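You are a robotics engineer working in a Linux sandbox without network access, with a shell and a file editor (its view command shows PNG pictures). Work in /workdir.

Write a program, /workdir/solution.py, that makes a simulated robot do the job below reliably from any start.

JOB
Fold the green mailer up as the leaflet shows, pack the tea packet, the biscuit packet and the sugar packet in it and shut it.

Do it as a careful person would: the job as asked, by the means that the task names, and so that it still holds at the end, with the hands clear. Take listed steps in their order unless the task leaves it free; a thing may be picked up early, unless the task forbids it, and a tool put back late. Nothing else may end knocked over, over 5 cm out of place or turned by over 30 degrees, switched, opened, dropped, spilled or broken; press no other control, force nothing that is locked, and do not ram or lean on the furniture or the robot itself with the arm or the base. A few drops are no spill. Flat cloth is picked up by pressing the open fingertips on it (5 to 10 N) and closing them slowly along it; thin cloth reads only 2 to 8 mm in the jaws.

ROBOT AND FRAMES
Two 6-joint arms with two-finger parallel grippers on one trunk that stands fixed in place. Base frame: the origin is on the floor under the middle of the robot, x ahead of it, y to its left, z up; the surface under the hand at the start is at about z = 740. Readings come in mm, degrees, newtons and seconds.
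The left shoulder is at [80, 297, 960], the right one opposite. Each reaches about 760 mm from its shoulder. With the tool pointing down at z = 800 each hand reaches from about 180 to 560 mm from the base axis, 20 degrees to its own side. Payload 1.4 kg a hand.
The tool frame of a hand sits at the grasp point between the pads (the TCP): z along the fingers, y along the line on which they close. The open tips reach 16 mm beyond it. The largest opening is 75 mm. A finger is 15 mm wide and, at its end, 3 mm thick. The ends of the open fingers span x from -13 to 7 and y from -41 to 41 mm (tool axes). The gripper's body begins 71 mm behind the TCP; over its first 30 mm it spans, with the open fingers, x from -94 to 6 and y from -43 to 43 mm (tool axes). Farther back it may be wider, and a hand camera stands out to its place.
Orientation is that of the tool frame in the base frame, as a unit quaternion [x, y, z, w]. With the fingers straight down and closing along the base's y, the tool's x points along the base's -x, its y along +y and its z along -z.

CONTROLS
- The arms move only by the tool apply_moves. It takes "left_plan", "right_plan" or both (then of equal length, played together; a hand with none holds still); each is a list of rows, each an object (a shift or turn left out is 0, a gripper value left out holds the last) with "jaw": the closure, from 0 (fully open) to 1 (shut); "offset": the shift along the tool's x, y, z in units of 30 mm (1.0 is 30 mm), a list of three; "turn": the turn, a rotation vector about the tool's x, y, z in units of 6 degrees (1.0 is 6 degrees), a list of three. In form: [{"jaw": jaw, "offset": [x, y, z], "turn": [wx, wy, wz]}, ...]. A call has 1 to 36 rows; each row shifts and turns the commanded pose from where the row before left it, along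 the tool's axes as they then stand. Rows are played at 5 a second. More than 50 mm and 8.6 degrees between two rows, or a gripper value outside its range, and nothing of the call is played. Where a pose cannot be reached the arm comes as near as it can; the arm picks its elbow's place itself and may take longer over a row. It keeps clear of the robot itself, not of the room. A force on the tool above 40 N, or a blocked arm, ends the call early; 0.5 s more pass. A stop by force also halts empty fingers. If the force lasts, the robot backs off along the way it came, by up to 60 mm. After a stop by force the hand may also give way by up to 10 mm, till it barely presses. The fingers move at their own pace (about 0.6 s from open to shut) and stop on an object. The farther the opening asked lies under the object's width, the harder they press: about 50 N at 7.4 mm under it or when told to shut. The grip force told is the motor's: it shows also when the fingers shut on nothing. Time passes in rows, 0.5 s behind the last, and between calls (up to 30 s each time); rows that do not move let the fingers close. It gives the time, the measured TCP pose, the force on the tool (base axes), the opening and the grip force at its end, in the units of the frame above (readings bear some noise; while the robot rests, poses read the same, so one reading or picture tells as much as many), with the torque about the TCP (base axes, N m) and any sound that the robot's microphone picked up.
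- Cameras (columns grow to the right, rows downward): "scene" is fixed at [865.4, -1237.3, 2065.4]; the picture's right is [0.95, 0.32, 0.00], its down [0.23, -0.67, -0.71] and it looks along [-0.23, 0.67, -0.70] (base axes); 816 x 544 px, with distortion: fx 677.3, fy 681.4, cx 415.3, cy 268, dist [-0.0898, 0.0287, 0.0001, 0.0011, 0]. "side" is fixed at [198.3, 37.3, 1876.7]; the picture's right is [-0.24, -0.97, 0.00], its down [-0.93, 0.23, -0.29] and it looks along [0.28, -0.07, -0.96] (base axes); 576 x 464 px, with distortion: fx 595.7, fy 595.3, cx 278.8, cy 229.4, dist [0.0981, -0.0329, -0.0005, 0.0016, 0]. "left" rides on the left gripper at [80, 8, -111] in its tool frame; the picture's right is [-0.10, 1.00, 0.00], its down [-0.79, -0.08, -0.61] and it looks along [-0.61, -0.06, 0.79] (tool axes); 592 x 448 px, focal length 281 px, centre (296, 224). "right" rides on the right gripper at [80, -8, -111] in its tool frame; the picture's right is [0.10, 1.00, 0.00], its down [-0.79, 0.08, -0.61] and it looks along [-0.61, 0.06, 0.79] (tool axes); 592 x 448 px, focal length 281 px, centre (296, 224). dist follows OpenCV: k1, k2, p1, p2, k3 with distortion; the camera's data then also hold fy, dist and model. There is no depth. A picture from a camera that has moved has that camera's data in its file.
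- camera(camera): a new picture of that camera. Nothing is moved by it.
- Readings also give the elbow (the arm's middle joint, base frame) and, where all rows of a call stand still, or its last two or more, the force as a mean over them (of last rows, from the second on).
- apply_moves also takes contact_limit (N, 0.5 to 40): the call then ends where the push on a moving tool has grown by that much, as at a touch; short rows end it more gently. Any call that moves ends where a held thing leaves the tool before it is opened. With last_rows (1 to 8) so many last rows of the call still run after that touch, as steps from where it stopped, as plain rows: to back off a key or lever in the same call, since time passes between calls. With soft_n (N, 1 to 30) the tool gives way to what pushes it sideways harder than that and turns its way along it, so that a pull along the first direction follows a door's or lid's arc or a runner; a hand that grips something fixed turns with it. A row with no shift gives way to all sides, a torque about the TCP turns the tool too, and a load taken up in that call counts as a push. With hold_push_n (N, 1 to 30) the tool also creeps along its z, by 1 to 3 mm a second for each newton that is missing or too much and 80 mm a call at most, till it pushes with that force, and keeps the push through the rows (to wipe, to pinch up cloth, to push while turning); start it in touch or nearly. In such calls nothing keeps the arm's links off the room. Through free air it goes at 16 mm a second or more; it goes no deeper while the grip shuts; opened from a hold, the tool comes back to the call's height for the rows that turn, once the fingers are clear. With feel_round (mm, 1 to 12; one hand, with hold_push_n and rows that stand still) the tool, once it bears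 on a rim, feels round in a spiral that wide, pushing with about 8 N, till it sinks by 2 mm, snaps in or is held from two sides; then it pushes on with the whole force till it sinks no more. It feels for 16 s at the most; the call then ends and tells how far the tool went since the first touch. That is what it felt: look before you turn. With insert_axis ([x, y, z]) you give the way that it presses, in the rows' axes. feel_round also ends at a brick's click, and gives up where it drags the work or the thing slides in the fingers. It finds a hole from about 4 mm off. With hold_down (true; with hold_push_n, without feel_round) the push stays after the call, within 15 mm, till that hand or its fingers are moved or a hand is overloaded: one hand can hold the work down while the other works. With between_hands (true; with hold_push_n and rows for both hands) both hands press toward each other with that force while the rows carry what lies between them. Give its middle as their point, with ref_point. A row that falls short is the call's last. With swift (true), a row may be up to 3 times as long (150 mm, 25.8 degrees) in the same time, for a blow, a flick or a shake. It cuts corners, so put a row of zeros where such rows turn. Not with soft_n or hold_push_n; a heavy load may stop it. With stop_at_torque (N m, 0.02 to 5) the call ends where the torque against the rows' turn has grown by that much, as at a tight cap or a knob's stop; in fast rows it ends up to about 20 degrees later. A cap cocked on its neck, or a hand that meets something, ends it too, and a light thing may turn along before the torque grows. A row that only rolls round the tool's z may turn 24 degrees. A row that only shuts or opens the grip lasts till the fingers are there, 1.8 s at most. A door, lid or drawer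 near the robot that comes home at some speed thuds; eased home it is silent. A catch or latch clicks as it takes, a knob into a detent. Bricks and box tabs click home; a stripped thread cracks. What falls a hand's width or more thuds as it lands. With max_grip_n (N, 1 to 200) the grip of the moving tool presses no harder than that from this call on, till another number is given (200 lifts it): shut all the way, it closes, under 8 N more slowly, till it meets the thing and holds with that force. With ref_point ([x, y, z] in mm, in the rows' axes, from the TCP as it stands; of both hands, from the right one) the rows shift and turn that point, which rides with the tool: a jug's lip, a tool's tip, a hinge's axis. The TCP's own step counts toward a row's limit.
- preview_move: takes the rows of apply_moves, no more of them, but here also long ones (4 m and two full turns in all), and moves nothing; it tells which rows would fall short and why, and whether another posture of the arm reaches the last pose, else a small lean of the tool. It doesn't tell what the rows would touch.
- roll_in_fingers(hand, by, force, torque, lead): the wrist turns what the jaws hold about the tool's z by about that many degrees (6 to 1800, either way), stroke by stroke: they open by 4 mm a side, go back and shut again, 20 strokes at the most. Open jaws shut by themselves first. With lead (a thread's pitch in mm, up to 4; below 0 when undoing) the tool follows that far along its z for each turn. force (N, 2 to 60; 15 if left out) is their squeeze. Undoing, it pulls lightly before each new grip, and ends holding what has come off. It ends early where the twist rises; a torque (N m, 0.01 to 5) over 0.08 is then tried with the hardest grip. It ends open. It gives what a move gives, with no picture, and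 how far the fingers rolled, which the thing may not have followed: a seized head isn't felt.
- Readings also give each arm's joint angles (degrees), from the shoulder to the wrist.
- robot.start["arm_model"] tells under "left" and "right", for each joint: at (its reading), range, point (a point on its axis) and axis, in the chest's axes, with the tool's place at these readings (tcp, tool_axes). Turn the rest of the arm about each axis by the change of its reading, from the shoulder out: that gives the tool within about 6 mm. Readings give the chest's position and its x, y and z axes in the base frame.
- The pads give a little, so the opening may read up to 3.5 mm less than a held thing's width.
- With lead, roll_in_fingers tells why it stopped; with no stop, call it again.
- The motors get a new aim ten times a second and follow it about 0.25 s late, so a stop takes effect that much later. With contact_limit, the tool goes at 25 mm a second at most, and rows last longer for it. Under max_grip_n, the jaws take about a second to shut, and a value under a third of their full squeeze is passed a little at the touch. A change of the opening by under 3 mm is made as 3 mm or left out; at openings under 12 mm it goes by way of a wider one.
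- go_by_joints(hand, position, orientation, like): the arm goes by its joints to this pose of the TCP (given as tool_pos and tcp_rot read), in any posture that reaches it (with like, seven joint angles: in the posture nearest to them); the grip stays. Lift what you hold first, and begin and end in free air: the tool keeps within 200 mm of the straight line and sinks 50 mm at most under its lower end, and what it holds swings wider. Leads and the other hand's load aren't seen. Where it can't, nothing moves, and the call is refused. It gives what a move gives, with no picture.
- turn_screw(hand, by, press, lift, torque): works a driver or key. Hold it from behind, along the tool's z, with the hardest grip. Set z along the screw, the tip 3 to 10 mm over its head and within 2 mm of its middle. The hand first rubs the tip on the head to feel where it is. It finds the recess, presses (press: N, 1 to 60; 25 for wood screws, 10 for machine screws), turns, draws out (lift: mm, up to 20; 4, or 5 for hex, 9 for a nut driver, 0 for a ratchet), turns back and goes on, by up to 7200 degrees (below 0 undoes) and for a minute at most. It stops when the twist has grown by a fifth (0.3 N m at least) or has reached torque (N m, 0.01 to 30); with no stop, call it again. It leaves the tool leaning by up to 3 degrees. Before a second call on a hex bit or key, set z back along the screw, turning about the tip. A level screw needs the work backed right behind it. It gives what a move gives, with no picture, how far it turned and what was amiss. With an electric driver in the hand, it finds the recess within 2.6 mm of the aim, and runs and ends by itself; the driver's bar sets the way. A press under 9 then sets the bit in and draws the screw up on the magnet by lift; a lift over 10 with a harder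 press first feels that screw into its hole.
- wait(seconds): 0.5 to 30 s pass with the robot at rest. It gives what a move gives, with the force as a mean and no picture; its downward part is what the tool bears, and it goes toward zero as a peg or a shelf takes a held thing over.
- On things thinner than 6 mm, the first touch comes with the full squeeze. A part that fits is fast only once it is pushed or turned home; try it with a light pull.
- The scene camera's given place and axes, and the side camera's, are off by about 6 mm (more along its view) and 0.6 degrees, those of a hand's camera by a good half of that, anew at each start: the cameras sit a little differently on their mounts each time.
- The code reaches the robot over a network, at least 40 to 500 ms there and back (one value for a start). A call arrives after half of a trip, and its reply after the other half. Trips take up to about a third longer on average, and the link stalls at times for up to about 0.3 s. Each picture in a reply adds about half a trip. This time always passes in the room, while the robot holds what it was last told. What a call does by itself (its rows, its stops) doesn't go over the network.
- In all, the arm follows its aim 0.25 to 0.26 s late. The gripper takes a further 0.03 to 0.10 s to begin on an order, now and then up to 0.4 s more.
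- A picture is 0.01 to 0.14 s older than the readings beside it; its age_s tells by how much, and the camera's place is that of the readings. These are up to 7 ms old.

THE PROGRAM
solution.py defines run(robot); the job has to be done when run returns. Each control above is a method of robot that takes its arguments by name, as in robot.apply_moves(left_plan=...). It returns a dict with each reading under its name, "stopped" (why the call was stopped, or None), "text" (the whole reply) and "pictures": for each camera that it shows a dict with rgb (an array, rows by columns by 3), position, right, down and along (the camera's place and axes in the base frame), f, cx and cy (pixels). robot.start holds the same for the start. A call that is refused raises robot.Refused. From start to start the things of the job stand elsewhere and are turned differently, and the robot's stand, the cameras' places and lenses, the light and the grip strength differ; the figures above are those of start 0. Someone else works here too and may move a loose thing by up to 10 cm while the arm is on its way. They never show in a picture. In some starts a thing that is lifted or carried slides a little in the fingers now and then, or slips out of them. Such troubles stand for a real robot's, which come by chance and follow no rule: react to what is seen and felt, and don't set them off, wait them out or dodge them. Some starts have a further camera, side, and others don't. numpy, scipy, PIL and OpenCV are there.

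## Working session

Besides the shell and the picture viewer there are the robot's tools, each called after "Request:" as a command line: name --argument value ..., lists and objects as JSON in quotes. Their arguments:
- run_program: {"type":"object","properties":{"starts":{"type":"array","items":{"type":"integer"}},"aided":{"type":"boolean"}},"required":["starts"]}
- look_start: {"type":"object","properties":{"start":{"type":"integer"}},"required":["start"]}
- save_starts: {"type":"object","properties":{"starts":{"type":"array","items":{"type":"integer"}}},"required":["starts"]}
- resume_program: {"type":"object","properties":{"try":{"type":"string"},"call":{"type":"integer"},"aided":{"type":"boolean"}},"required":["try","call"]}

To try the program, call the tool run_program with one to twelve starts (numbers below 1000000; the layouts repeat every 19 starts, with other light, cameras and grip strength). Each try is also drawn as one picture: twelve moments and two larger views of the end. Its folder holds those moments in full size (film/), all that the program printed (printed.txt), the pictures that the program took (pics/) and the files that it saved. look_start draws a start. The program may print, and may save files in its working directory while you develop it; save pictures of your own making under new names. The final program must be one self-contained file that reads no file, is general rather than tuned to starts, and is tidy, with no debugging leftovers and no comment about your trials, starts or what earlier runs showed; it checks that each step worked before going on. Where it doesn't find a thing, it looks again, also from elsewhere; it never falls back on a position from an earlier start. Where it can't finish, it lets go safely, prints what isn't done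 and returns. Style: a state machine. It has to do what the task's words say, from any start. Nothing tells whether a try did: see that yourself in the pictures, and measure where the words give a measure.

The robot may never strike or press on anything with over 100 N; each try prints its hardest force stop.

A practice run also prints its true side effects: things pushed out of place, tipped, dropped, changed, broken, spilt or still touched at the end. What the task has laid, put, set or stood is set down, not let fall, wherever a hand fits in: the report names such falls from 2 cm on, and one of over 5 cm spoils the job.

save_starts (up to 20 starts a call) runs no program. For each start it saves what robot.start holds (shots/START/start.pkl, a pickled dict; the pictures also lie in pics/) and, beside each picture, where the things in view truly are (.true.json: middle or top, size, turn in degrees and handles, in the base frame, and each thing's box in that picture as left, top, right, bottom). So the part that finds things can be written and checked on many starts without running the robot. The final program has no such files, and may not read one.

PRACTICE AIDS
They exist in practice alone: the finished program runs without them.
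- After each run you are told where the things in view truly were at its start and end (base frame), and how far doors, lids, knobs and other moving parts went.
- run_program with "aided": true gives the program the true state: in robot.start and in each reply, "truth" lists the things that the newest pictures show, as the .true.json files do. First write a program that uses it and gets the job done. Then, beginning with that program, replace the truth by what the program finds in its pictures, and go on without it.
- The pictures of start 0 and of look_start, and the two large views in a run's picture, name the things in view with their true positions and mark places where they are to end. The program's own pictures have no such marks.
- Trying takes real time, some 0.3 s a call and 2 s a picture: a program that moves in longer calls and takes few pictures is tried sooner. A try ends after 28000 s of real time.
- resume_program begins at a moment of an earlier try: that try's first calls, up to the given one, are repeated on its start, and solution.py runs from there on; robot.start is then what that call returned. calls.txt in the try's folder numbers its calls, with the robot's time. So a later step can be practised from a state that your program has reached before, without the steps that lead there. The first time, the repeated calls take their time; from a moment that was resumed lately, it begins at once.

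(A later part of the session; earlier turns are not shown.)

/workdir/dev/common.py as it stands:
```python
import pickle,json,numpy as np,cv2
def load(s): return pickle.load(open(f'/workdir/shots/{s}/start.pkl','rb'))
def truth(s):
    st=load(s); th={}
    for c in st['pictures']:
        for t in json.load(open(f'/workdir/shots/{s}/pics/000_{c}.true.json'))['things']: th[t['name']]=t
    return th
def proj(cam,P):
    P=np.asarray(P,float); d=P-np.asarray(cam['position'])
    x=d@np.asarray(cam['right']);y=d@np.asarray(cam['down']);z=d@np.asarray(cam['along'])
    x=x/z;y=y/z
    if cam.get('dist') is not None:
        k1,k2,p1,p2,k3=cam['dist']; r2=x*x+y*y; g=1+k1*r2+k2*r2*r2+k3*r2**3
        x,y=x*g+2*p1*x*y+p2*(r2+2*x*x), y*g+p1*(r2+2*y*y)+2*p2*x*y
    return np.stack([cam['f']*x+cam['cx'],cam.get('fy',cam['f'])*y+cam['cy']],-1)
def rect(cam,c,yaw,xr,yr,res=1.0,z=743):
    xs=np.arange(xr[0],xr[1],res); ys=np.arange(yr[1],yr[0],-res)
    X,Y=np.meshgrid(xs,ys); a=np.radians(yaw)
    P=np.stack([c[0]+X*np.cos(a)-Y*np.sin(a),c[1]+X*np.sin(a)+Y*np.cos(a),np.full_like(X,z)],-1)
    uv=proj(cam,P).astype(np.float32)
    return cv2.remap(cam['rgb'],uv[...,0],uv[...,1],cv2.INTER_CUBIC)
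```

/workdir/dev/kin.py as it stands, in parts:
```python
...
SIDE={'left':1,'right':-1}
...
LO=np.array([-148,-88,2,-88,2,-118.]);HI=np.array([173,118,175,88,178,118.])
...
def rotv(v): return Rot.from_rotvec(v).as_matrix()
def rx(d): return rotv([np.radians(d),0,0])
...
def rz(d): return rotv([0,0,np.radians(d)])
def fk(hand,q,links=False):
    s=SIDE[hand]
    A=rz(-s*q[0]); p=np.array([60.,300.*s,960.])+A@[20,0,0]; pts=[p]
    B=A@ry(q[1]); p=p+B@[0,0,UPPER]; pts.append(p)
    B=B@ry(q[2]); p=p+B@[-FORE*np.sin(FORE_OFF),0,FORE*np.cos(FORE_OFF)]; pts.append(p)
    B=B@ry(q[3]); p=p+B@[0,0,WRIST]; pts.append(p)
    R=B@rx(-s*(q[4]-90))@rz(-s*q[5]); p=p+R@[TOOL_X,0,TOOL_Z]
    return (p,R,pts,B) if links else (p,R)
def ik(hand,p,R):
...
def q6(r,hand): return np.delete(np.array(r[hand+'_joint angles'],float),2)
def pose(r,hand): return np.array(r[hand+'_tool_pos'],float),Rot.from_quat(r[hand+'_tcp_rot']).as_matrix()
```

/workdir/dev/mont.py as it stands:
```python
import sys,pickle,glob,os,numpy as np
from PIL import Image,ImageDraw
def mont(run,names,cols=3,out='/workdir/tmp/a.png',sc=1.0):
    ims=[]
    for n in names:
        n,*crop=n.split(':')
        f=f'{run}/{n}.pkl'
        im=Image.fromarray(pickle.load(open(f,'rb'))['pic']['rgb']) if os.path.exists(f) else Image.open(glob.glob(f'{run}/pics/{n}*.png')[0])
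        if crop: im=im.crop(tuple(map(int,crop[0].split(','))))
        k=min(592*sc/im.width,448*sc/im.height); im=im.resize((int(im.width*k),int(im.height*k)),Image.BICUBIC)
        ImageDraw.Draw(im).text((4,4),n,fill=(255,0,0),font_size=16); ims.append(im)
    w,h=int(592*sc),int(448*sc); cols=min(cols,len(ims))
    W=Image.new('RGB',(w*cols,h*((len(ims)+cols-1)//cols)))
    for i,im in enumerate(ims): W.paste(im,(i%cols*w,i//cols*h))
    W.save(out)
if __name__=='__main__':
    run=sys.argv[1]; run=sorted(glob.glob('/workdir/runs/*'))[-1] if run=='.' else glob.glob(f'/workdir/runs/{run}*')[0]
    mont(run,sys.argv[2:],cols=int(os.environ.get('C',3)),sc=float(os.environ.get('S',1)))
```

View /workdir/tmp/a.png

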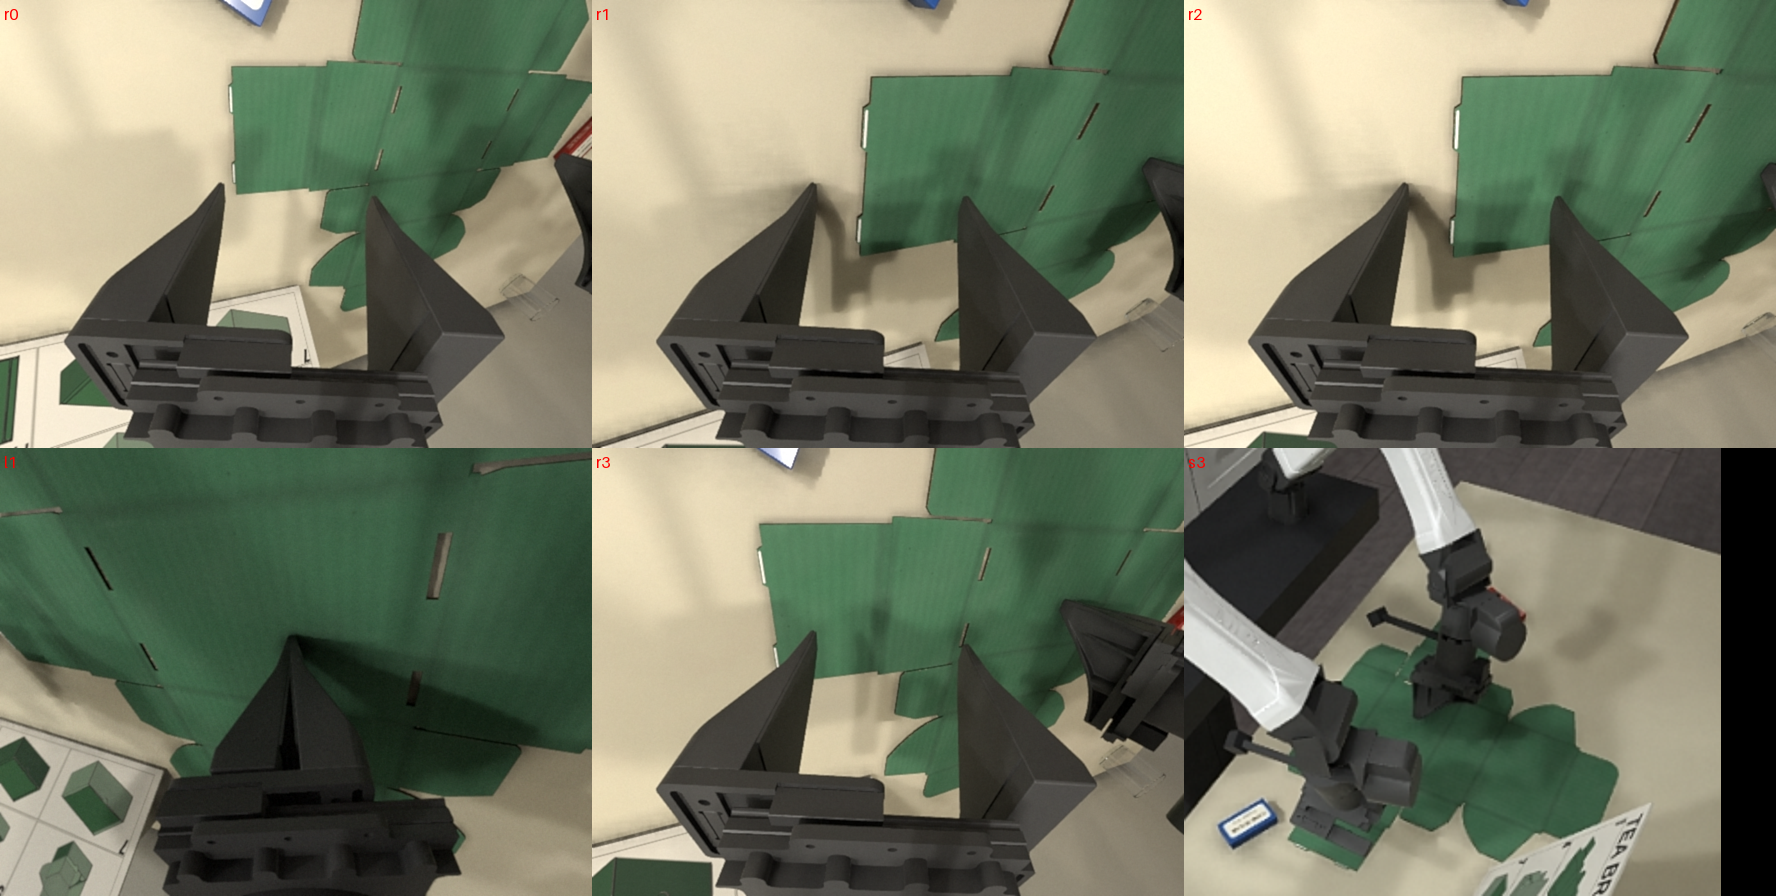

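```bash
cd /workdir; cat >> dev/kin.py <<'E'
def jac(hand,q,tp=(0,0,0)):
    p,R=fk(hand,q); P=p+R@np.asarray(tp,float); J=np.zeros((6,6))
    for j in range(6):
        d=np.array(q,float); d[j]+=1e-3; p2,R2=fk(hand,d)
        J[:3,j]=(p2+R2@np.asarray(tp,float)-P)/np.radians(1e-3)/1000; J[3:,j]=Rot.from_matrix(R2@R.T).as_rotvec()/np.radians(1e-3)
    return J
E
python3 - <<'E'
import sys; sys.path.insert(0,'dev')
from lib import *
np.set_printoptions(precision=2)
L=pickle.load(open('runs/003_start12/log.pkl','rb'))
for n,h,tag,qc,q,F,T in L:
    tau=jac(h,q).T@np.r_[F,T]
    print(n,h[0],tag,q-qc,tau)
E
```

```text
1 l above [-0.61 -0.88  0.62  1.56  1.11 -1.53] [ 0.09  0.45  1.15  0.83  0.12 -0.11]
1 r above [ 0.29 -1.25  1.06  0.55  1.17  1.  ] [0.39 0.52 1.23 0.8  0.03 0.05]
4 l near [-0.41 -0.72 -0.96  2.07  0.81 -0.53] [-0.36 -0.5  -0.42 -0.1   0.08 -0.01]
4 r near [ 0.19 -0.76 -0.71  1.83  1.07  0.7 ] [-0.17 -0.19  0.    0.15  0.05  0.04]
5 l z10 [-0.41 -1.2  -1.2   1.2   0.81 -0.43] [-0.15 -0.43 -0.26 -0.01  0.03 -0.01]
6 l z0 [-0.31 -1.22 -1.06  1.38  0.81 -0.43] [-0.21 -0.65 -0.35  0.01 -0.02 -0.02]
7 l z-10 [-0.31 -1.79 -1.13  1.72  0.71 -0.43] [-0.65 -1.08 -0.56  0.03  0.1  -0.01]
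8 l z-20 [-0.41 -3.01 -1.21  3.02  0.61 -0.43] [-0.95 -3.24 -1.    0.62 -0.17 -0.03]
9 r z10 [ 0.19 -0.99 -0.84  0.99  1.07  0.6 ] [-0.11 -0.3  -0.33 -0.08 -0.    0.06]
10 r z5 [ 0.19 -1.07 -0.82  0.95  1.07  0.5 ] [ 0.16 -0.12 -0.03  0.07 -0.1   0.1 ]
11 r z0 [ 0.19 -1.37 -0.59  0.91  1.07  0.5 ] [-0.19 -0.4  -0.41 -0.1   0.04  0.09]
12 r z-5 [ 0.19 -1.27 -0.53  0.85  1.07  0.5 ] [-0.   -0.4  -0.02  0.21 -0.06  0.06]
13 r z-10 [ 0.19 -1.49 -0.64  1.19  0.97  0.5 ] [ 0.14 -1.46 -0.53  0.32 -0.24  0.1 ]
16 r x258 [-0.87 -1.06 -0.47  1.06  0.89 -0.9 ] [-0.99 -1.85 -0.9   0.17  0.25 -0.11]
17 r x248 [-1.81 -1.16 -0.41  1.66  1.7  -1.68] [-1.78 -2.78 -1.96 -0.18  0.61 -0.13]
18 r x243 [-2.13 -1.22 -0.3   1.84  2.55 -1.77] [-2.13 -2.92 -1.45  0.28  0.8  -0.21]
19 r x238 [-2.24 -1.39 -0.26  2.1   3.59 -1.86] [-2.67 -3.26 -1.37  0.49  1.04 -0.27]
20 r x233 [-2.56 -1.48 -0.11  2.36  4.33 -2.24] [-2.24 -2.93 -0.99  0.66  0.9  -0.22]
22 r a3 [-0.18  0.17  0.2   0.21  1.93 -1.07] [-0.62 -0.57 -0.68 -0.29  0.3  -0.1 ]
24 r a6 [-0.27  1.14  0.51 -0.93  1.82 -0.96] [-0.42 -0.13 -0.7  -0.55  0.31 -0.08]
26 r a10 [-0.46  1.77  1.01 -1.06  1.1  -0.77] [ 0.03  0.7   0.44 -0.02  0.19 -0.1 ]
28 r a15 [-0.43  1.78  0.97 -0.97  1.07 -0.78] [-0.54  0.46  0.09 -0.2   0.4  -0.14]
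30 r a20 [-0.45  1.86  0.88 -1.02  1.02 -0.75] [-0.27  0.44  0.19 -0.12  0.29 -0.12]
32 r a30 [-0.5   1.82  1.12 -1.08  0.87 -0.83] [ 0.22  0.65  0.27 -0.16  0.13 -0.06]
```

```bash
cd /workdir; cat > dev/lib.py <<'E'
import numpy as np, time, pickle, re
from kin import *
np.set_printoptions(precision=1,suppress=True,linewidth=200)
DOWN=np.diag([-1.,1,-1])
KP=np.array([80,80,80,20,17,10.])
def rv(Ra,Rb): return Rot.from_matrix(Ra.T@Rb).as_rotvec()
def ang(Ra,Rb): return np.degrees(np.linalg.norm(rv(Ra,Rb)))
def blend(a,b,u): return (a[0]+(b[0]-a[0])*u, a[1]@rotv(rv(a[1],b[1])*u))
def at(P,R,tp=(-3,0,16)): return (np.asarray(P,float)-R@np.asarray(tp,float),R)
class Bot:
    def __init__(s,robot,state=None):
        s.robot=robot; s.r=robot.start; s.truth=robot.start.get('truth'); s.n=0; s.log=[]; s.T0=time.time(); s.quiet=False
        s.cmd={h:pose(s.r,h) for h in SIDE}; s.des=dict(s.cmd); s.dir={h:np.zeros(6) for h in SIDE}
        s.fr={h:np.array([[0.35,1.6,0.9,0.95,0.95,0.65],[0.35,1.15,0.8,0.95,0.95,0.65]]) for h in SIDE}
        s.mem={}
        if state:
            import glob
            s.__dict__.update(pickle.load(open(glob.glob(f'/workdir/runs/{state[0]}*/state_{state[1]}.pkl')[0],'rb')))
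    def save(s,name):
        pickle.dump(dict(cmd=s.cmd,des=s.des,dir=s.dir,fr=s.fr,n=s.n,mem=s.mem,r={k:v for k,v in s.r.items() if k!='pictures'}),open(f'state_{name}.pkl','wb')); print('SAVED',name,'call',s.n)
        pickle.dump(s.log,open('log.pkl','wb'))
    def interp(s,h,way,step,turn):
        out=[];a=s.des[h]
        for b in way:
            n=max(1,int(np.ceil(max(np.linalg.norm(b[0]-a[0])/step,ang(a[1],b[1])/turn))))
            out+=[blend(a,b,k/n) for k in range(1,n+1)]; a=b
        return out
    def aims(s,h,path,force,tag):
        sol=[ik(h,*x) for x in path]; m=min(x[1] for x in sol)
        if m<0: print('IK!',h,round(m),tag,min(sol,key=lambda x:x[1])[0])
        qp=q6(s.r,h); d=s.dir[h].copy(); out=[]
        for k,(q,_) in enumerate(sol):
            mv=np.abs(q-qp)>0.08; d=np.where(mv,np.sign(q-qp),d); 
            off=d*np.where(d<0,s.fr[h][0],s.fr[h][1])
            if force is not None: off=off+np.degrees(jac(h,q,(-3,0,16))[:3].T@np.asarray(force,float)/KP)
            if k==0: out.append(fk(h,np.clip(np.where(mv,qp,q)+off,LO+.5,HI-.5)))
            qp=np.where(mv,q,qp)
            out.append(fk(h,np.clip(q+off,LO+.5,HI-.5)))
        s.dir[h]=d
        return out
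    def move(s,left=None,right=None,jaw={},force={},step=25,turn=6,hold=0,tag='',learn=False,**kw):
        paths={h:s.interp(h,w,step,turn) for h,w in (('left',left),('right',right)) if w is not None}
        q0={h:q6(s.r,h) for h in paths}
        aims={h:s.aims(h,paths[h],force.get(h),tag) for h in paths}
        for h in paths: s.des[h]=paths[h][-1]
        for h in jaw: aims.setdefault(h,[s.cmd[h]])
        n=max(len(v) for v in aims.values())+hold
        for h in aims: aims[h]+=[aims[h][-1]]*(n-len(aims[h]))
        seq={h:[] for h in aims}; prev=dict(s.cmd)
        for k in range(n):
            m=max(1,max(int(np.ceil(max(np.linalg.norm(aims[h][k][0]-prev[h][0])/49,ang(aims[h][k][1],prev[h][1])/8.4))) for h in aims))
            for h in aims: seq[h]+=[blend(prev[h],aims[h][k],(i+1)/m) for i in range(m)]; prev[h]=aims[h][k]
        n=len(next(iter(seq.values())))
        for i in range(0,n,36):
            args={};prev=dict(s.cmd)
            for h in seq:
                rows=[];p,R=s.cmd[h]
                for p2,R2 in seq[h][i:i+36]:
                    row={'offset':(R.T@(p2-p)/30).tolist(),'turn':(np.degrees(rv(R,R2))/6).tolist()}
                    if h in jaw: row['jaw']=jaw[h]
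                    rows.append(row);p,R=p2,R2
                args[h+'_plan']=rows; s.cmd[h]=(p,R)
            s.r=s.robot.apply_moves(**args,**kw); s.n+=1; s.truth=s.r.get('truth',s.truth)
            if s.r['stopped']:
                m=re.search(r'row (\d+)',s.r['stopped']); k=int(m.group(1))-1 if m else 0
                for h in seq:
                    sq=[prev[h]]+seq[h][i:i+36]; a,b=sq[k],sq[k+1]; d=b[0]-a[0]; pm=pose(s.r,h)[0]
                    u=(pm-a[0])@d/(d@d) if d@d>1e-6 else 0
                    s.cmd[h]=(a[0]+u*d,blend(a,b,np.clip(u,0,1))[1]); s.des[h]=pose(s.r,h)
                break
        for h in paths:
            if learn and not s.r['stopped']:
                q=q6(s.r,h); lag=(ik(h,*s.cmd[h])[0]-q)*s.dir[h]
                for j in range(6):
                    if (q[j]-q0[h][j])*s.dir[h][j]>0.5: i=int(s.dir[h][j]>0); s.fr[h][i,j]+=0.5*(lag[j]-s.fr[h][i,j])
        for h in aims: s.show(h,tag,q0.get(h))
        return s.r
    def show(s,h,tag,q0=None):
        p,R=pose(s.r,h); qc=ik(h,*s.cmd[h])[0]; q=q6(s.r,h)
        s.log.append((s.n,h,tag,qc,q,s.r[h+'_force'],s.r[h+'_torque'],q0,s.dir[h].copy()))
        extra=[l for l in s.r['text'].split('\n') if not re.match(r'(t:|left_|right_|chest|left joints|right joints)',l)]
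        tp=np.array([-3,0,16.]); e=p+R@tp-s.des[h][0]-s.des[h][1]@tp
        if not s.quiet or extra: print(f"{s.n} {tag} {h[0]} e{e} dq{q-qc} F{np.array(s.r[h+'_force'])} w{s.r[h+'_grip_width']}",' | '.join(extra)[:110])
    def pic(s,cam,name=None):
        r=s.robot.camera(camera=cam); s.n+=1; s.truth=r.get('truth',s.truth); p=r['pictures'][cam]
        if name: pickle.dump(dict(pic=p,r={k:v for k,v in s.r.items() if k!='pictures'},truth=s.truth),open(f'{name}.pkl','wb'))
        return p
    def wait(s,t=0.5):
        s.r=s.robot.wait(seconds=t); s.n+=1; s.truth=s.r.get('truth',s.truth)
    def angles(s,allp=False):
        b=[t for t in s.truth if t['name']=='green mailer']
        A={''.join(w[0] for w in t['name'].split()[2:]):t['now'] for t in s.truth if 'now' in t}
        print('    ANG',(b[0]['centre'],b[0]['yaw'],b[0]['tilt']) if b else '',' '.join(f'{k}={v:.0f}' for k,v in sorted(A.items()) if v or allp))
        return A
    def box(s):
        t=[t for t in s.truth if t['name']=='green mailer'][0]
        return np.array([t['centre'][0],t['centre'][1],740.]),rz(t['yaw'])
E
cat > solution.py <<'E'
import sys; sys.path.insert(0,'/workdir/dev')
from lib import *
def run(robot):
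    b=Bot(robot); c,B=b.box(); W=lambda x,y,z:c+B@[x,y,z]
    RL=rx(-20)@DOWN; RR=rx(12)@DOWN; LOWF=(-3,-37.5,16)
    b.move(left=[at(W(-20,0,100),RL)],right=[at(W(256,0,100),RR,LOWF)],jaw={'left':1,'right':0},tag='above',hold=2,learn=True)
    b.move(left=[at(W(-20,0,20),RL)],right=[at(W(256,0,20),RR,LOWF)],tag='near',hold=2,learn=True)
    b.pic('left','l0');b.pic('right','r0')
    b.move(left=[at(W(-20,0,3),RL)],force={'left':(0,0,-8)},tag=f'hold',step=10)
    for z in (10,5,2,0,-2): b.move(right=[at(W(256,0,z),RR,LOWF)],tag=f'z{z}',step=10)
    b.pic('right','r1'); b.save('a')
    for x in (252,248,245,242,239):
        b.move(right=[at(W(x,0,-1),RR,LOWF)],tag=f'x{x}',step=5)
    b.pic('right','r2'); b.angles(); b.save('b')
    for a in (1,3,6,10,15,20,30):
        b.move(right=[at(W(93+146*np.cos(np.radians(a)),0,146*np.sin(np.radians(a))),RR,LOWF)],tag=f'a{a}',step=5); b.angles()
    b.pic('right','r3'); b.pic('scene','s3'); b.save('c')
E
```

```text
(no output)
```

Request:
run_program --starts '[12]' --aided true

```text
start 12: the program ran to its end; ended at 28 s after 26 calls; force stops 0; side effects: tp box is still touched; picture: runs/004_start12/film.png
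truly, at the start (base frame, mm): green mailer middle [408.0, 50.0, 741.0], turned -90.0 degrees; tea packet middle [303.0, 476.0, 748.0], turned 45.0 degrees; green mailer inside top [412.0, 50.0, 743.0], turned -90.0 degrees; biscuit packet middle [433.0, 354.0, 748.0], turned -27.0 degrees; sugar packet middle [297.0, -202.0, 748.0], turned -116.0 degrees; green mailer right front ear middle [314.0, -67.0, 741.0], turned to -0.0 degrees (shut 90.0, open 0.0); green mailer front wall middle [313.0, 49.0, 741.0], turned to -0.0 degrees (shut 90.0, open 0.0); green mailer right outer wall middle [408.0, -80.0, 741.0], turned to -0.0 degrees (shut 90.0, open 0.0); green mailer left inner wall middle [407.0, 259.0, 741.0], turned to 0.0 degrees (shut 90.0, open 0.0); green mailer right wall top middle [408.0, -120.0, 741.0], turned to 0.0 degrees (shut 90.0, open 0.0); green mailer left wall top middle [407.0, 220.0, 741.0], turned to 0.0 degrees (shut 90.0, open 0.0); green mailer left front ear middle [313.0, 166.0, 741.0], turned to -0.0 degrees (shut 90.0, open 0.0); green mailer right inner wall middle [408.0, -159.0, 741.0], turned to 0.0 degrees (shut 90.0, open 0.0); green mailer left outer wall middle [407.0, 180.0, 741.0], turned to -0.0 degrees (shut 90.0, open 0.0); green mailer right back ear middle [502.0, -66.0, 741.0], turned to 0.0 degrees (shut 90.0, open 0.0); green mailer back wall middle [503.0, 50.0, 741.0], turned to -0.0 degrees (shut 90.0, open 0.0)
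truly, at the end (base frame, mm): green mailer middle [408.0, 50.0, 741.0], turned -90.0 degrees; tea packet middle [303.0, 476.0, 748.0], turned 45.0 degrees; green mailer inside top [412.0, 50.0, 743.0], turned -90.0 degrees; biscuit packet middle [433.0, 354.0, 748.0], turned -27.0 degrees; sugar packet middle [297.0, -202.0, 748.0], turned -116.0 degrees; green mailer right inner wall middle [408.0, -159.0, 742.0], turned to -0.0 degrees (shut 90.0, open 0.0); green mailer right wall top middle [408.0, -120.0, 742.0], turned to -0.0 degrees (shut 90.0, open 0.0); green mailer front wall middle [313.0, 49.0, 741.0], turned to 0.0 degrees (shut 90.0, open 0.0); green mailer left outer wall middle [407.0, 180.0, 741.0], turned to 0.0 degrees (shut 90.0, open 0.0); green mailer back wall middle [503.0, 50.0, 741.0], turned to 0.0 degrees (shut 90.0, open 0.0); green mailer right outer wall middle [408.0, -80.0, 741.0], turned to 0.0 degrees (shut 90.0, open 0.0); green mailer left front ear middle [313.0, 166.0, 742.0], turned to 0.0 degrees (shut 90.0, open 0.0); green mailer left back ear middle [502.0, 166.0, 742.0], turned to 0.0 degrees (shut 90.0, open 0.0); green mailer left wall top middle [407.0, 220.0, 742.0], turned to -0.0 degrees (shut 90.0, open 0.0); green mailer right front ear middle [314.0, -67.0, 742.0], turned to 0.0 degrees (shut 90.0, open 0.0); green mailer right back ear middle [502.0, -66.0, 742.0], turned to 0.0 degrees (shut 90.0, open 0.0)
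truly, parts that move: green mailer right front ear turns from 90 (shut) to 0 (open) degrees: -0 at the start, -0 to -0 on the way, 0 at the end; green mailer front wall turns from 90 (shut) to 0 (open) degrees: -0 at the start, -0 to -0 on the way, 0 at the end; green mailer right outer wall turns from 90 (shut) to 0 (open) degrees: -0 at the start, -0 to -0 on the way, 0 at the end; green mailer left inner wall turns from 90 (shut) to 0 (open) degrees: 0 at the start, 0 to 0 on the way, 0 at the end; green mailer right wall top turns from 90 (shut) to 0 (open) degrees: 0 at the start, 0 to 0 on the way, -0 at the end; green mailer left wall top turns from 90 (shut) to 0 (open) degrees: 0 at the start, 0 to 0 on the way, -0 at the end; green mailer left front ear turns from 90 (shut) to 0 (open) degrees: -0 at the start, -0 to -0 on the way, 0 at the end; green mailer right inner wall turns from 90 (shut) to 0 (open) degrees: 0 at the start, 0 to 0 on the way, -0 at the end
1 above l e[-0.4  0.7 -1.7] dq[-0.4 -0.8  0.8  1.   1.1 -0.8] F[-3.   2.1  0.2] w0.0 
1 above r e[-0.3 -1.   0.4] dq[ 0.1 -1.3  1.1  0.9  0.9  0.5] F[-4.5 -0.1 -0.2] w75.1 
2 near l e[ 0.8 -1.2  1.6] dq[-0.3 -0.8 -1.5  1.5  0.9 -0.8] F[0.1 1.3 0.8] w0.0 
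2 near r e[-1.8  0.9 -1.1] dq[-0.2 -1.3 -0.3  0.6  0.9 -0.5] F[0.1 0.5 0.8] w75.1 
5 hold l e[-5.9  8.5  0.4] dq[-0.1 -3.3 -2.3  3.6 -2.1 -0.1] F[ 0.2  0.6 11.4] w0.0 
6 z10 r e[-0.8 -0.7  1.2] dq[ 0.1 -1.5 -0.4  1.   0.8  0.6] F[0.  1.  0.9] w75.1 
7 z5 r e[-0.5 -0.1  0.7] dq[-0.3 -1.5 -0.4  0.8 -0.9  0.4] F[0.4 0.3 2.1] w75.1 
8 z2 r e[-1.2 -1.8 -0.8] dq[ 0.1 -1.2 -0.5  1.  -0.8 -0.8] F[-1.5  1.2  1.6] w75.1 
9 z0 r e[-2.1  0.6 -0.4] dq[-0.3 -1.1 -0.5  1.1  0.9 -0.7] F[-0.6 -0.1  1.4] w75.1 
10 z-2 r e[-1.5 -1.   1.4] dq[ 0.1 -1.4 -0.6  1.4  0.9 -0.7] F[-0.5 -0.4  4.5] w75.1 
SAVED a call 11
12 x252 r e[-1.8 -2.2  0.5] dq[-0.6 -1.4  1.1  1.2  0.9 -0.9] F[-3.1 -2.4  2.7] w75.1 
13 x248 r e[-1.9 -5.4 -0.2] dq[-0.7 -1.5  1.3  1.1 -0.1 -0.8] F[-4.2 -2.   1.9] w75.1 
14 x245 r e[-1.3 -5.4 -0.1] dq[-0.7 -1.3  0.9  1.4  1.7 -0.8] F[-3.7 -1.3  1.1] w75.1 
15 x242 r e[-1.  -5.6  0.1] dq[-0.8 -1.4  1.   1.3  1.5 -0.9] F[-2.6 -2.7  2.9] w75.1 
16 x239 r e[-1.3 -3.7  0.4] dq[-0.6 -1.5  1.1  1.   1.4 -0.8] F[-2.6 -1.7  2. ] w75.1 
    ANG ([408.0, 50.0, 741.0], -90.0, 0) 
SAVED b call 17
18 a1 r e[-2.  -2.4 -0.8] dq[-0.6  1.7  1.2 -0.8  1.  -0.8] F[ 1.5 -1.  -2.4] w75.1 
    ANG ([408.0, 50.0, 741.0], -90.0, 0) 
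19 a3 r e[-1.6 -1.2 -1.3] dq[-0.4  1.8  1.  -0.8  0.9 -0.8] F[-0.1  0.1 -2.2] w75.1 
    ANG ([408.0, 50.0, 741.0], -90.0, 0) 
20 a6 r e[-2.1 -1.9 -2.2] dq[-0.5  1.7  1.3 -1.1  0.9 -0.9] F[ 0.  -0.3 -1.3] w75.1 
    ANG ([408.0, 50.0, 741.0], -90.0, 0) 
21 a10 r e[-1.6 -2.1 -1.6] dq[-0.6  1.7  1.2 -1.   0.9 -0.9] F[ 0.1 -0.5 -2.2] w75.1 
    ANG ([408.0, 50.0, 741.0], -90.0, 0) 
22 a15 r e[-2.  -2.8 -2.4] dq[-0.6  1.8  1.3 -1.  -0.8 -0.8] F[-0.6 -1.  -1.5] w75.1 
    ANG ([408.0, 50.0, 741.0], -90.0, 0) 
23 a20 r e[-0.8 -0.3 -1.1] dq[-0.4  2.   0.7 -0.7  0.8 -0.8] F[ 0.8 -0.3 -2.3] w75.1 
    ANG ([408.0, 50.0, 741.0], -90.0, 0) 
24 a30 r e[-1.2 -2.2 -0.9] dq[-0.4  1.4  1.3 -1.  -0.6 -0.5] F[ 0.1 -0.1 -2. ] w75.1 
    ANG ([408.0, 50.0, 741.0], -90.0, 0) 
SAVED c call 26
```

```bash
cd /workdir; S=1.3 C=2 python3 dev/mont.py . r1:140,120,400,300 r2:140,120,400,300
```

```text
(no output)
```

View /workdir/tmp/a.png

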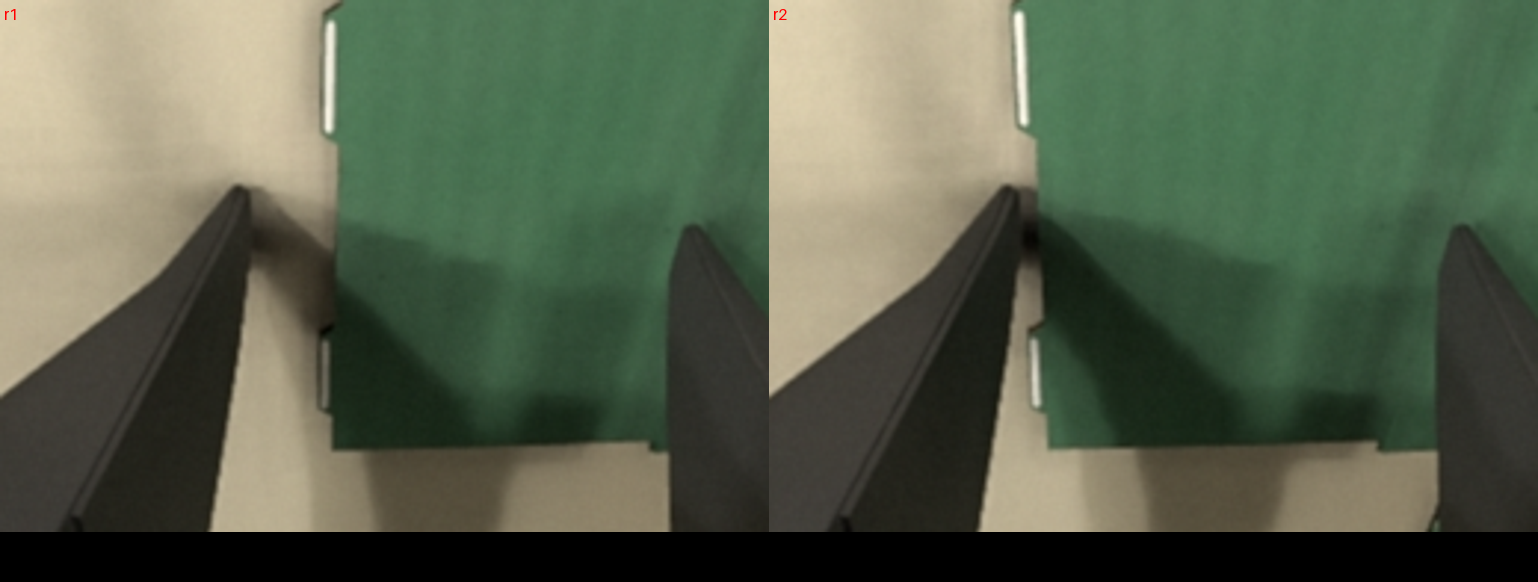

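```bash
cd /workdir; cat > solution.py <<'E'
import sys; sys.path.insert(0,'/workdir/dev')
from lib import *
def run(robot):
    b=Bot(robot,('004','b')); c,B=b.box(); W=lambda x,y,z:c+B@[x,y,z]
    RL=rx(-20)@DOWN; RR=rx(12)@DOWN; LOWF=(-3,-37.5,16)
    for x in (234,229,224):
        b.move(right=[at(W(x,0,-1),RR,LOWF)],tag=f'x{x}',step=5)
    b.pic('right','r2'); b.angles(); b.save('b')
    for a in (1,3,6,10,15,20,30,45,60):
        b.move(right=[at(W(93+131*np.cos(np.radians(a)),0,131*np.sin(np.radians(a))),RR,LOWF)],tag=f'a{a}',step=5); b.angles()
        if a in (10,30): b.pic('right',f'r{a}'); b.save(f'a{a}')
    b.pic('right','r3'); b.pic('scene','s3'); b.save('c')
E
```

```text
(no output)
```

Request:
resume_program --try "004_start12" --call 17 --aided true

```text
start 12: the program ran to its end; ended at 35 s after 17 calls; force stops 0; side effects: tp box is still touched; picture: runs/005_start12/film.png
truly, at the start (base frame, mm): green mailer middle [408.0, 50.0, 741.0], turned -90.0 degrees; tea packet middle [303.0, 476.0, 748.0], turned 45.0 degrees; green mailer inside top [412.0, 50.0, 743.0], turned -90.0 degrees; biscuit packet middle [433.0, 354.0, 748.0], turned -27.0 degrees; sugar packet middle [297.0, -202.0, 748.0], turned -116.0 degrees; green mailer right front ear middle [314.0, -67.0, 741.0], turned to -0.0 degrees (shut 90.0, open 0.0); green mailer front wall middle [313.0, 49.0, 741.0], turned to -0.0 degrees (shut 90.0, open 0.0); green mailer right outer wall middle [408.0, -80.0, 741.0], turned to -0.0 degrees (shut 90.0, open 0.0); green mailer left inner wall middle [407.0, 259.0, 741.0], turned to 0.0 degrees (shut 90.0, open 0.0); green mailer right wall top middle [408.0, -120.0, 741.0], turned to 0.0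 degrees (shut 90.0, open 0.0); green mailer left wall top middle [407.0, 220.0, 741.0], turned to 0.0 degrees (shut 90.0, open 0.0); green mailer left front ear middle [313.0, 166.0, 741.0], turned to -0.0 degrees (shut 90.0, open 0.0); green mailer right inner wall middle [408.0, -159.0, 741.0], turned to 0.0 degrees (shut 90.0, open 0.0); green mailer left outer wall middle [407.0, 180.0, 741.0], turned to -0.0 degrees (shut 90.0, open 0.0); green mailer right back ear middle [502.0, -66.0, 741.0], turned to 0.0 degrees (shut 90.0, open 0.0); green mailer back wall middle [503.0, 50.0, 741.0], turned to -0.0 degrees (shut 90.0, open 0.0)
truly, at the end (base frame, mm): green mailer middle [408.0, 50.0, 741.0], turned -90.0 degrees; tea packet middle [303.0, 476.0, 748.0], turned 45.0 degrees; green mailer inside top [412.0, 50.0, 743.0], turned -90.0 degrees; biscuit packet middle [433.0, 354.0, 748.0], turned -27.0 degrees; sugar packet middle [297.0, -202.0, 748.0], turned -116.0 degrees; green mailer front wall middle [313.0, 49.0, 741.0], turned to 0.0 degrees (shut 90.0, open 0.0); green mailer left outer wall middle [407.0, 180.0, 741.0], turned to 0.0 degrees (shut 90.0, open 0.0); green mailer back wall middle [503.0, 50.0, 741.0], turned to 0.0 degrees (shut 90.0, open 0.0); green mailer left front ear middle [313.0, 166.0, 742.0], turned to 0.0 degrees (shut 90.0, open 0.0); green mailer left back ear middle [502.0, 166.0, 742.0], turned to 0.0 degrees (shut 90.0, open 0.0); green mailer right outer wall middle [408.0, -80.0, 742.0], turned to 0.4 degrees (shut 90.0, open 0.0); green mailer left wall top middle [407.0, 220.0, 742.0], turned to -0.0 degrees (shut 90.0, open 0.0); green mailer right wall top middle [408.0, -120.0, 742.0], turned to -0.4 degrees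 (shut 90.0, open 0.0); green mailer right inner wall middle [408.0, -159.0, 742.0], turned to -0.5 degrees (shut 90.0, open 0.0); green mailer right front ear middle [314.0, -67.0, 742.0], turned to 0.0 degrees (shut 90.0, open 0.0); green mailer right back ear middle [502.0, -66.0, 742.0], turned to 0.0 degrees (shut 90.0, open 0.0)
truly, parts that move: green mailer right front ear turns from 90 (shut) to 0 (open) degrees: -0 at the start, -0 to -0 on the way, 0 at the end; green mailer front wall turns from 90 (shut) to 0 (open) degrees: -0 at the start, -0 to -0 on the way, 0 at the end; green mailer right outer wall turns from 90 (shut) to 0 (open) degrees: -0 at the start, -0 to 7.5 on the way, 0.4 at the end; green mailer left inner wall turns from 90 (shut) to 0 (open) degrees: 0 at the start, 0 to 0 on the way, 0 at the end; green mailer right wall top turns from 90 (shut) to 0 (open) degrees: 0 at the start, -0.4 to 8.8 on the way, -0.4 at the end; green mailer left wall top turns from 90 (shut) to 0 (open) degrees: 0 at the start, 0 to 0 on the way, -0 at the end; green mailer left front ear turns from 90 (shut) to 0 (open) degrees: -0 at the start, -0 to -0 on the way, 0 at the end; green mailer right inner wall turns from 90 (shut) to 0 (open) degrees: 0 at the start, -0.5 to 8.4 on the way, -0.5 at the end
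18 x234 r e[-0.8 -5.3  0.6] dq[-0.7 -1.5  1.   1.2  1.5 -1.1] F[-3.3 -3.4  2.6] w75.1 
19 x229 r e[-0.8 -9.8  0.5] dq[-1.3 -1.6  1.4  1.3  1.7 -1.6] F[-3.1 -4.5  2.2] w75.1 
20 x224 r e[ -1.  -14.3  -0.4] dq[-1.5 -1.8  1.5  1.5  2.6 -1.9] F[-3.4 -5.8  2.1] w75.1 
    ANG ([408.0, 50.0, 741.0], -90.0, 0) 
SAVED b call 21
22 a1 r e[ -0.9 -14.4  -3.5] dq[-1.4 -1.3  1.6  0.9  2.7 -1.7] F[-2.2 -5.   1.8] w75.1 
    ANG ([408.0, 50.0, 741.0], -90.0, 0) 
23 a3 r e[ -0.9 -14.5  -4.2] dq[-1.5  1.7  1.6 -0.8  2.8 -1.7] F[ 1.3 -4.1 -2.2] w75.1 
    ANG ([408.0, 50.0, 741.0], -90.0, 0) row=1
24 a6 r e[ -0.7 -14.6  -5. ] dq[-1.4  2.3  0.8 -0.1  2.7 -1.7] F[ 1.9 -3.5 -2.3] w75.1 
    ANG ([408.0, 50.0, 741.0], -90.0, 0) riw=1 row=2 rwt=1
25 a10 r e[ -0.7 -14.7  -3.7] dq[-1.5  2.1  0.8  0.2  2.7 -1.7] F[ 0.1 -3.6 -1.9] w75.1 
    ANG ([408.0, 50.0, 741.0], -90.0, 0) riw=3 row=4 rwt=4
SAVED a10 call 26
27 a15 r e[ -0.7 -14.9  -3.8] dq[-1.5  2.   1.   0.   2.8 -1.6] F[ 1.  -4.  -2.4] w75.1 
    ANG ([408.0, 50.0, 741.0], -90.0, 0) riw=6 row=6 rwt=6
28 a20 r e[ -0.8 -14.8  -3.6] dq[-1.5  1.8  1.3 -0.3  2.8 -1.6] F[ 0.6 -4.9 -1.2] w75.1 
    ANG ([408.0, 50.0, 741.0], -90.0, 0) riw=8 row=8 rwt=9
29 a30 r e[-1.6 -1.1 -2. ] dq[-0.4  1.8  1.1 -1.   1.  -0.7] F[ 0.6  0.2 -2.7] w75.1 
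    ANG ([408.0, 50.0, 741.0], -90.0, 0) riw=-0 row=0 rwt=-0
SAVED a30 call 30
31 a45 r e[ 0.1 -2.  -2.9] dq[-0.5  2.1  0.7 -0.8 -0.8 -1. ] F[ 0.3 -0.5 -1.3] w75.1 
    ANG ([408.0, 50.0, 741.0], -90.0, 0) riw=-0 row=0 rwt=-0
32 a60 r e[ 0.9 -1.2  1. ] dq[-0.4 -1.3  0.7 -0.6 -0.8 -0.7] F[-3.8 -2.1 -0.3] w75.1 
    ANG ([408.0, 50.0, 741.0], -90.0, 0) riw=-0 row=0 rwt=-0
SAVED c call 34
```

```bash
cd /workdir; cat > solution.py <<'E'
import sys; sys.path.insert(0,'/workdir/dev')
from lib import *
def run(robot):
    b=Bot(robot); b.quiet=True
    az=-50; T=np.array([450,-160,860.])
    RL=rz(az)@ry(-65)@DOWN
    def lp(d): return (T-RL@[48,8,d],RL)
    b.move(right=[at(T,DOWN)],jaw={'right':1})
    b.move(left=[(np.array([400,150,960.]),rz(-25)@ry(-30)@DOWN),lp(150)],hold=2)
    for roll in (130,85,40,-5,-50):
        b.move(right=[at(T,rz(roll)@DOWN)],hold=2)
        b.pic('left',f'g{roll}')
        if roll in (130,40):
            b.move(jaw={'right':0},hold=3); b.pic('left',f'o{roll}'); b.move(jaw={'right':1},hold=3)
    b.move(right=[at(T,rz(40)@DOWN)],hold=2)
    b.move(left=[lp(50)],hold=2); b.pic('left','c40')
    b.move(right=[at(T,rz(-50)@DOWN)],hold=2); b.pic('left','c-50'); b.save('a')
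if __name__=='__main__':
    az=-50; T=np.array([450,-160,860.]);RL=rz(az)@ry(-65)@DOWN
    for d in (150,50): print(ik('left',T-RL@[48,8,d],RL),T-RL@[48,8,d])
    for roll in (130,85,40,-5,-50): print(ik('right',*at(T,rz(roll)@DOWN)))
E
python3 solution.py
```

```text
(array([ 50.8,   9.2, 120.9, -15.2,  90.7,   0.3]), np.float64(54.0510497021867)) [369.5 -76.5 966.9]
(array([ 50.6,  31.2, 100.9, -17.1,  90.6,   0.3]), np.float64(70.92160499090508)) [ 427.8 -146.   924.6]
(array([  25.2,   31.8,   87.6,   60.6,   90. , -104.8]), np.float64(13.237286521611878))
(array([ 24.7,  38.9,  76.1,  65. ,  90. , -60.3]), np.float64(23.00325749203327))
(array([ 21.5,  43.9,  67.6,  68.5,  90. , -18.5]), np.float64(19.480091281368544))
(array([17.6, 43.6, 68.1, 68.3, 90. , 22.6]), np.float64(19.69850793190075))
(array([14.6, 38.2, 77.3, 64.5, 90. , 64.6]), np.float64(23.456099819599743))
```

```bash
cd /workdir; sed -i 's/ry(-65)/ry(-80)/g; s/\[48,8,d\]/[25,8,d]/g; s/lp(150)/lp(160)/; s/lp(50)/lp(80)/; s/(150,50)/(160,80)/' solution.py; sed -i "s/b.move(left=\[lp(80)\],hold=2); b.pic('left','c40')/b.move(left=[lp(30)],hold=2); b.pic('left','c40'); b.move(left=[lp(90)],hold=2)/" solution.py; python3 solution.py | head -2
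```

```text
(array([ 51. ,  15.7, 147.2, -62.9,  90.9,   0.2]), np.float64(25.08116303315525)) [345.4 -47.8 912.4]
(array([ 50.8,  30.1, 127.9, -58. ,  90.7,   0.1]), np.float64(29.96673616881307)) [ 396.  -108.1  898.5]
```

Request:
run_program --starts '[9]'

```text
start 9: the program ran to its end; ended at 49 s after 24 calls; force stops 0; side effects: none; picture: runs/006_start9/film.png
truly, at the start (base frame, mm): green mailer middle [453.0, 105.0, 741.0], turned -88.0 degrees; tea packet middle [661.0, 330.0, 748.0], turned 0.0 degrees; green mailer inside top [457.0, 105.0, 743.0], turned -88.0 degrees; biscuit packet middle [657.0, 435.0, 748.0], turned -176.0 degrees; sugar packet middle [408.0, -241.0, 748.0], turned 118.0 degrees; green mailer left front ear middle [356.0, 219.0, 741.0], turned to -0.0 degrees (shut 90.0, open 0.0); green mailer right front ear middle [362.0, -14.0, 741.0], turned to -0.0 degrees (shut 90.0, open 0.0); green mailer front wall middle [358.0, 102.0, 741.0], turned to -0.0 degrees (shut 90.0, open 0.0); green mailer left outer wall middle [449.0, 235.0, 741.0], turned to -0.0 degrees (shut 90.0, open 0.0); green mailer left wall top middle [448.0, 275.0, 741.0], turned to 0.0 degrees (shut 90.0, open 0.0); green mailer left inner wall middle [447.0, 314.0, 741.0], turned to 0.0 degrees (shut 90.0, open 0.0); green mailer right outer wall middle [457.0, -25.0, 741.0], turned to -0.0 degrees (shut 90.0, open 0.0); green mailer right wall top middle [458.0, -65.0, 741.0], turned to 0.0 degrees (shut 90.0, open 0.0); green mailer right inner wall middle [459.0, -104.0, 741.0], turned to 0.0 degrees (shut 90.0, open 0.0); green mailer left back ear middle [544.0, 224.0, 741.0], turned to 0.0 degrees (shut 90.0,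 open 0.0); green mailer back wall middle [549.0, 108.0, 741.0], turned to -0.0 degrees (shut 90.0, open 0.0)
truly, at the end (base frame, mm): green mailer middle [453.0, 105.0, 741.0], turned -88.0 degrees; tea packet middle [661.0, 330.0, 748.0], turned 0.0 degrees; green mailer inside top [457.0, 105.0, 743.0], turned -88.0 degrees; biscuit packet middle [657.0, 435.0, 748.0], turned -176.0 degrees; sugar packet middle [408.0, -241.0, 748.0], turned 118.0 degrees; green mailer right inner wall middle [459.0, -104.0, 741.0], turned to 0.0 degrees (shut 90.0, open 0.0); green mailer right wall top middle [458.0, -65.0, 741.0], turned to 0.0 degrees (shut 90.0, open 0.0); green mailer right outer wall middle [457.0, -25.0, 741.0], turned to -0.0 degrees (shut 90.0, open 0.0); green mailer right front ear middle [362.0, -14.0, 741.0], turned to -0.0 degrees (shut 90.0, open 0.0); green mailer right back ear middle [550.0, -9.0, 741.0], turned to 0.0 degrees (shut 90.0, open 0.0); green mailer front wall middle [358.0, 102.0, 741.0], turned to -0.0 degrees (shut 90.0, open 0.0); green mailer right lid wing middle [645.0, 1.0, 741.0], turned to 0.0 degrees (shut 90.0, open 0.0); green mailer back wall middle [549.0, 108.0, 741.0], turned to -0.0 degrees (shut 90.0, open 0.0); green mailer left front ear middle [356.0, 219.0, 741.0], turned to -0.0 degrees (shut 90.0, open 0.0); green mailer lid middle [642.0, 110.0, 741.0], turned to -0.0 degrees (shut 90.0, open 0.0); green mailer left outer wall middle [449.0, 235.0, 741.0], turned to -0.0 degrees (shut 90.0, open 0.0)
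truly, parts that move: green mailer left front ear turns from 90 (shut) to 0 (open) degrees: -0 at the start, -0 to -0 on the way, -0 at the end; green mailer right front ear turns from 90 (shut) to 0 (open) degrees: -0 at the start, -0 to -0 on the way, -0 at the end; green mailer front wall turns from 90 (shut) to 0 (open) degrees: -0 at the start, -0 to -0 on the way, -0 at the end; green mailer left outer wall turns from 90 (shut) to 0 (open) degrees: -0 at the start, -0 to -0 on the way, -0 at the end; green mailer left wall top turns from 90 (shut) to 0 (open) degrees: 0 at the start, 0 to 0 on the way, 0 at the end; green mailer left inner wall turns from 90 (shut) to 0 (open) degrees: 0 at the start, 0 to 0 on the way, 0 at the end; green mailer right outer wall turns from 90 (shut) to 0 (open) degrees: -0 at the start, -0 to -0 on the way, -0 at the end; green mailer right wall top turns from 90 (shut) to 0 (open) degrees: 0 at the start, 0 to 0 on the way, 0 at the end
SAVED a call 24
```

```bash
cd /workdir; python3 - <<'E'
import pickle,numpy as np,cv2,sys
sys.path.insert(0,'dev')
from common import proj; from kin import *
from PIL import Image
# resample each view onto the right tool's own plane (xz or yz), 2.5 px/mm, 10 mm grid ticks
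tiles=[]
for n,ax in (('g40',0),('o40',0),('g130',1),('o130',1),('g-50',1)):
    d=pickle.load(open(f'runs/006_start9/{n}.pkl','rb')); p,R=pose(d['r'],'right')
    us=np.arange(-120,120,1/2.5) if ax==0 else np.arange(-90,90,1/2.5); zs=np.arange(-200,30,1/2.5)
    U,Z=np.meshgrid(us,zs); L=np.zeros(U.shape+(3,)); L[...,ax]=U; L[...,2]=Z
    if ax==1: L[...,0]=0
    uv=proj(d['pic'],p+L@R.T).astype(np.float32)
    im=cv2.remap((255*(d['pic']['rgb']/255.)**0.55).astype(np.uint8),uv[...,0],uv[...,1],cv2.INTER_CUBIC)
    for u in range(-120,121,20):
        for z in range(-200,31,20): cv2.circle(im,(int((u-us[0])*2.5),int((z+200)*2.5)),1,(255,0,0) if u and z else (0,255,255),-1)
    tiles.append(im)
top=np.hstack(tiles[:2]);bot=np.hstack(tiles[2:]);top=np.pad(top,((0,0),(0,bot.shape[1]-top.shape[1]),(0,0)))
Image.fromarray(np.vstack([top,bot])).save('tmp/b.png')
E
python3 dev/mont.py . g85 g-5 c40 o40 o130 c-50
```

```text
(no output)
```

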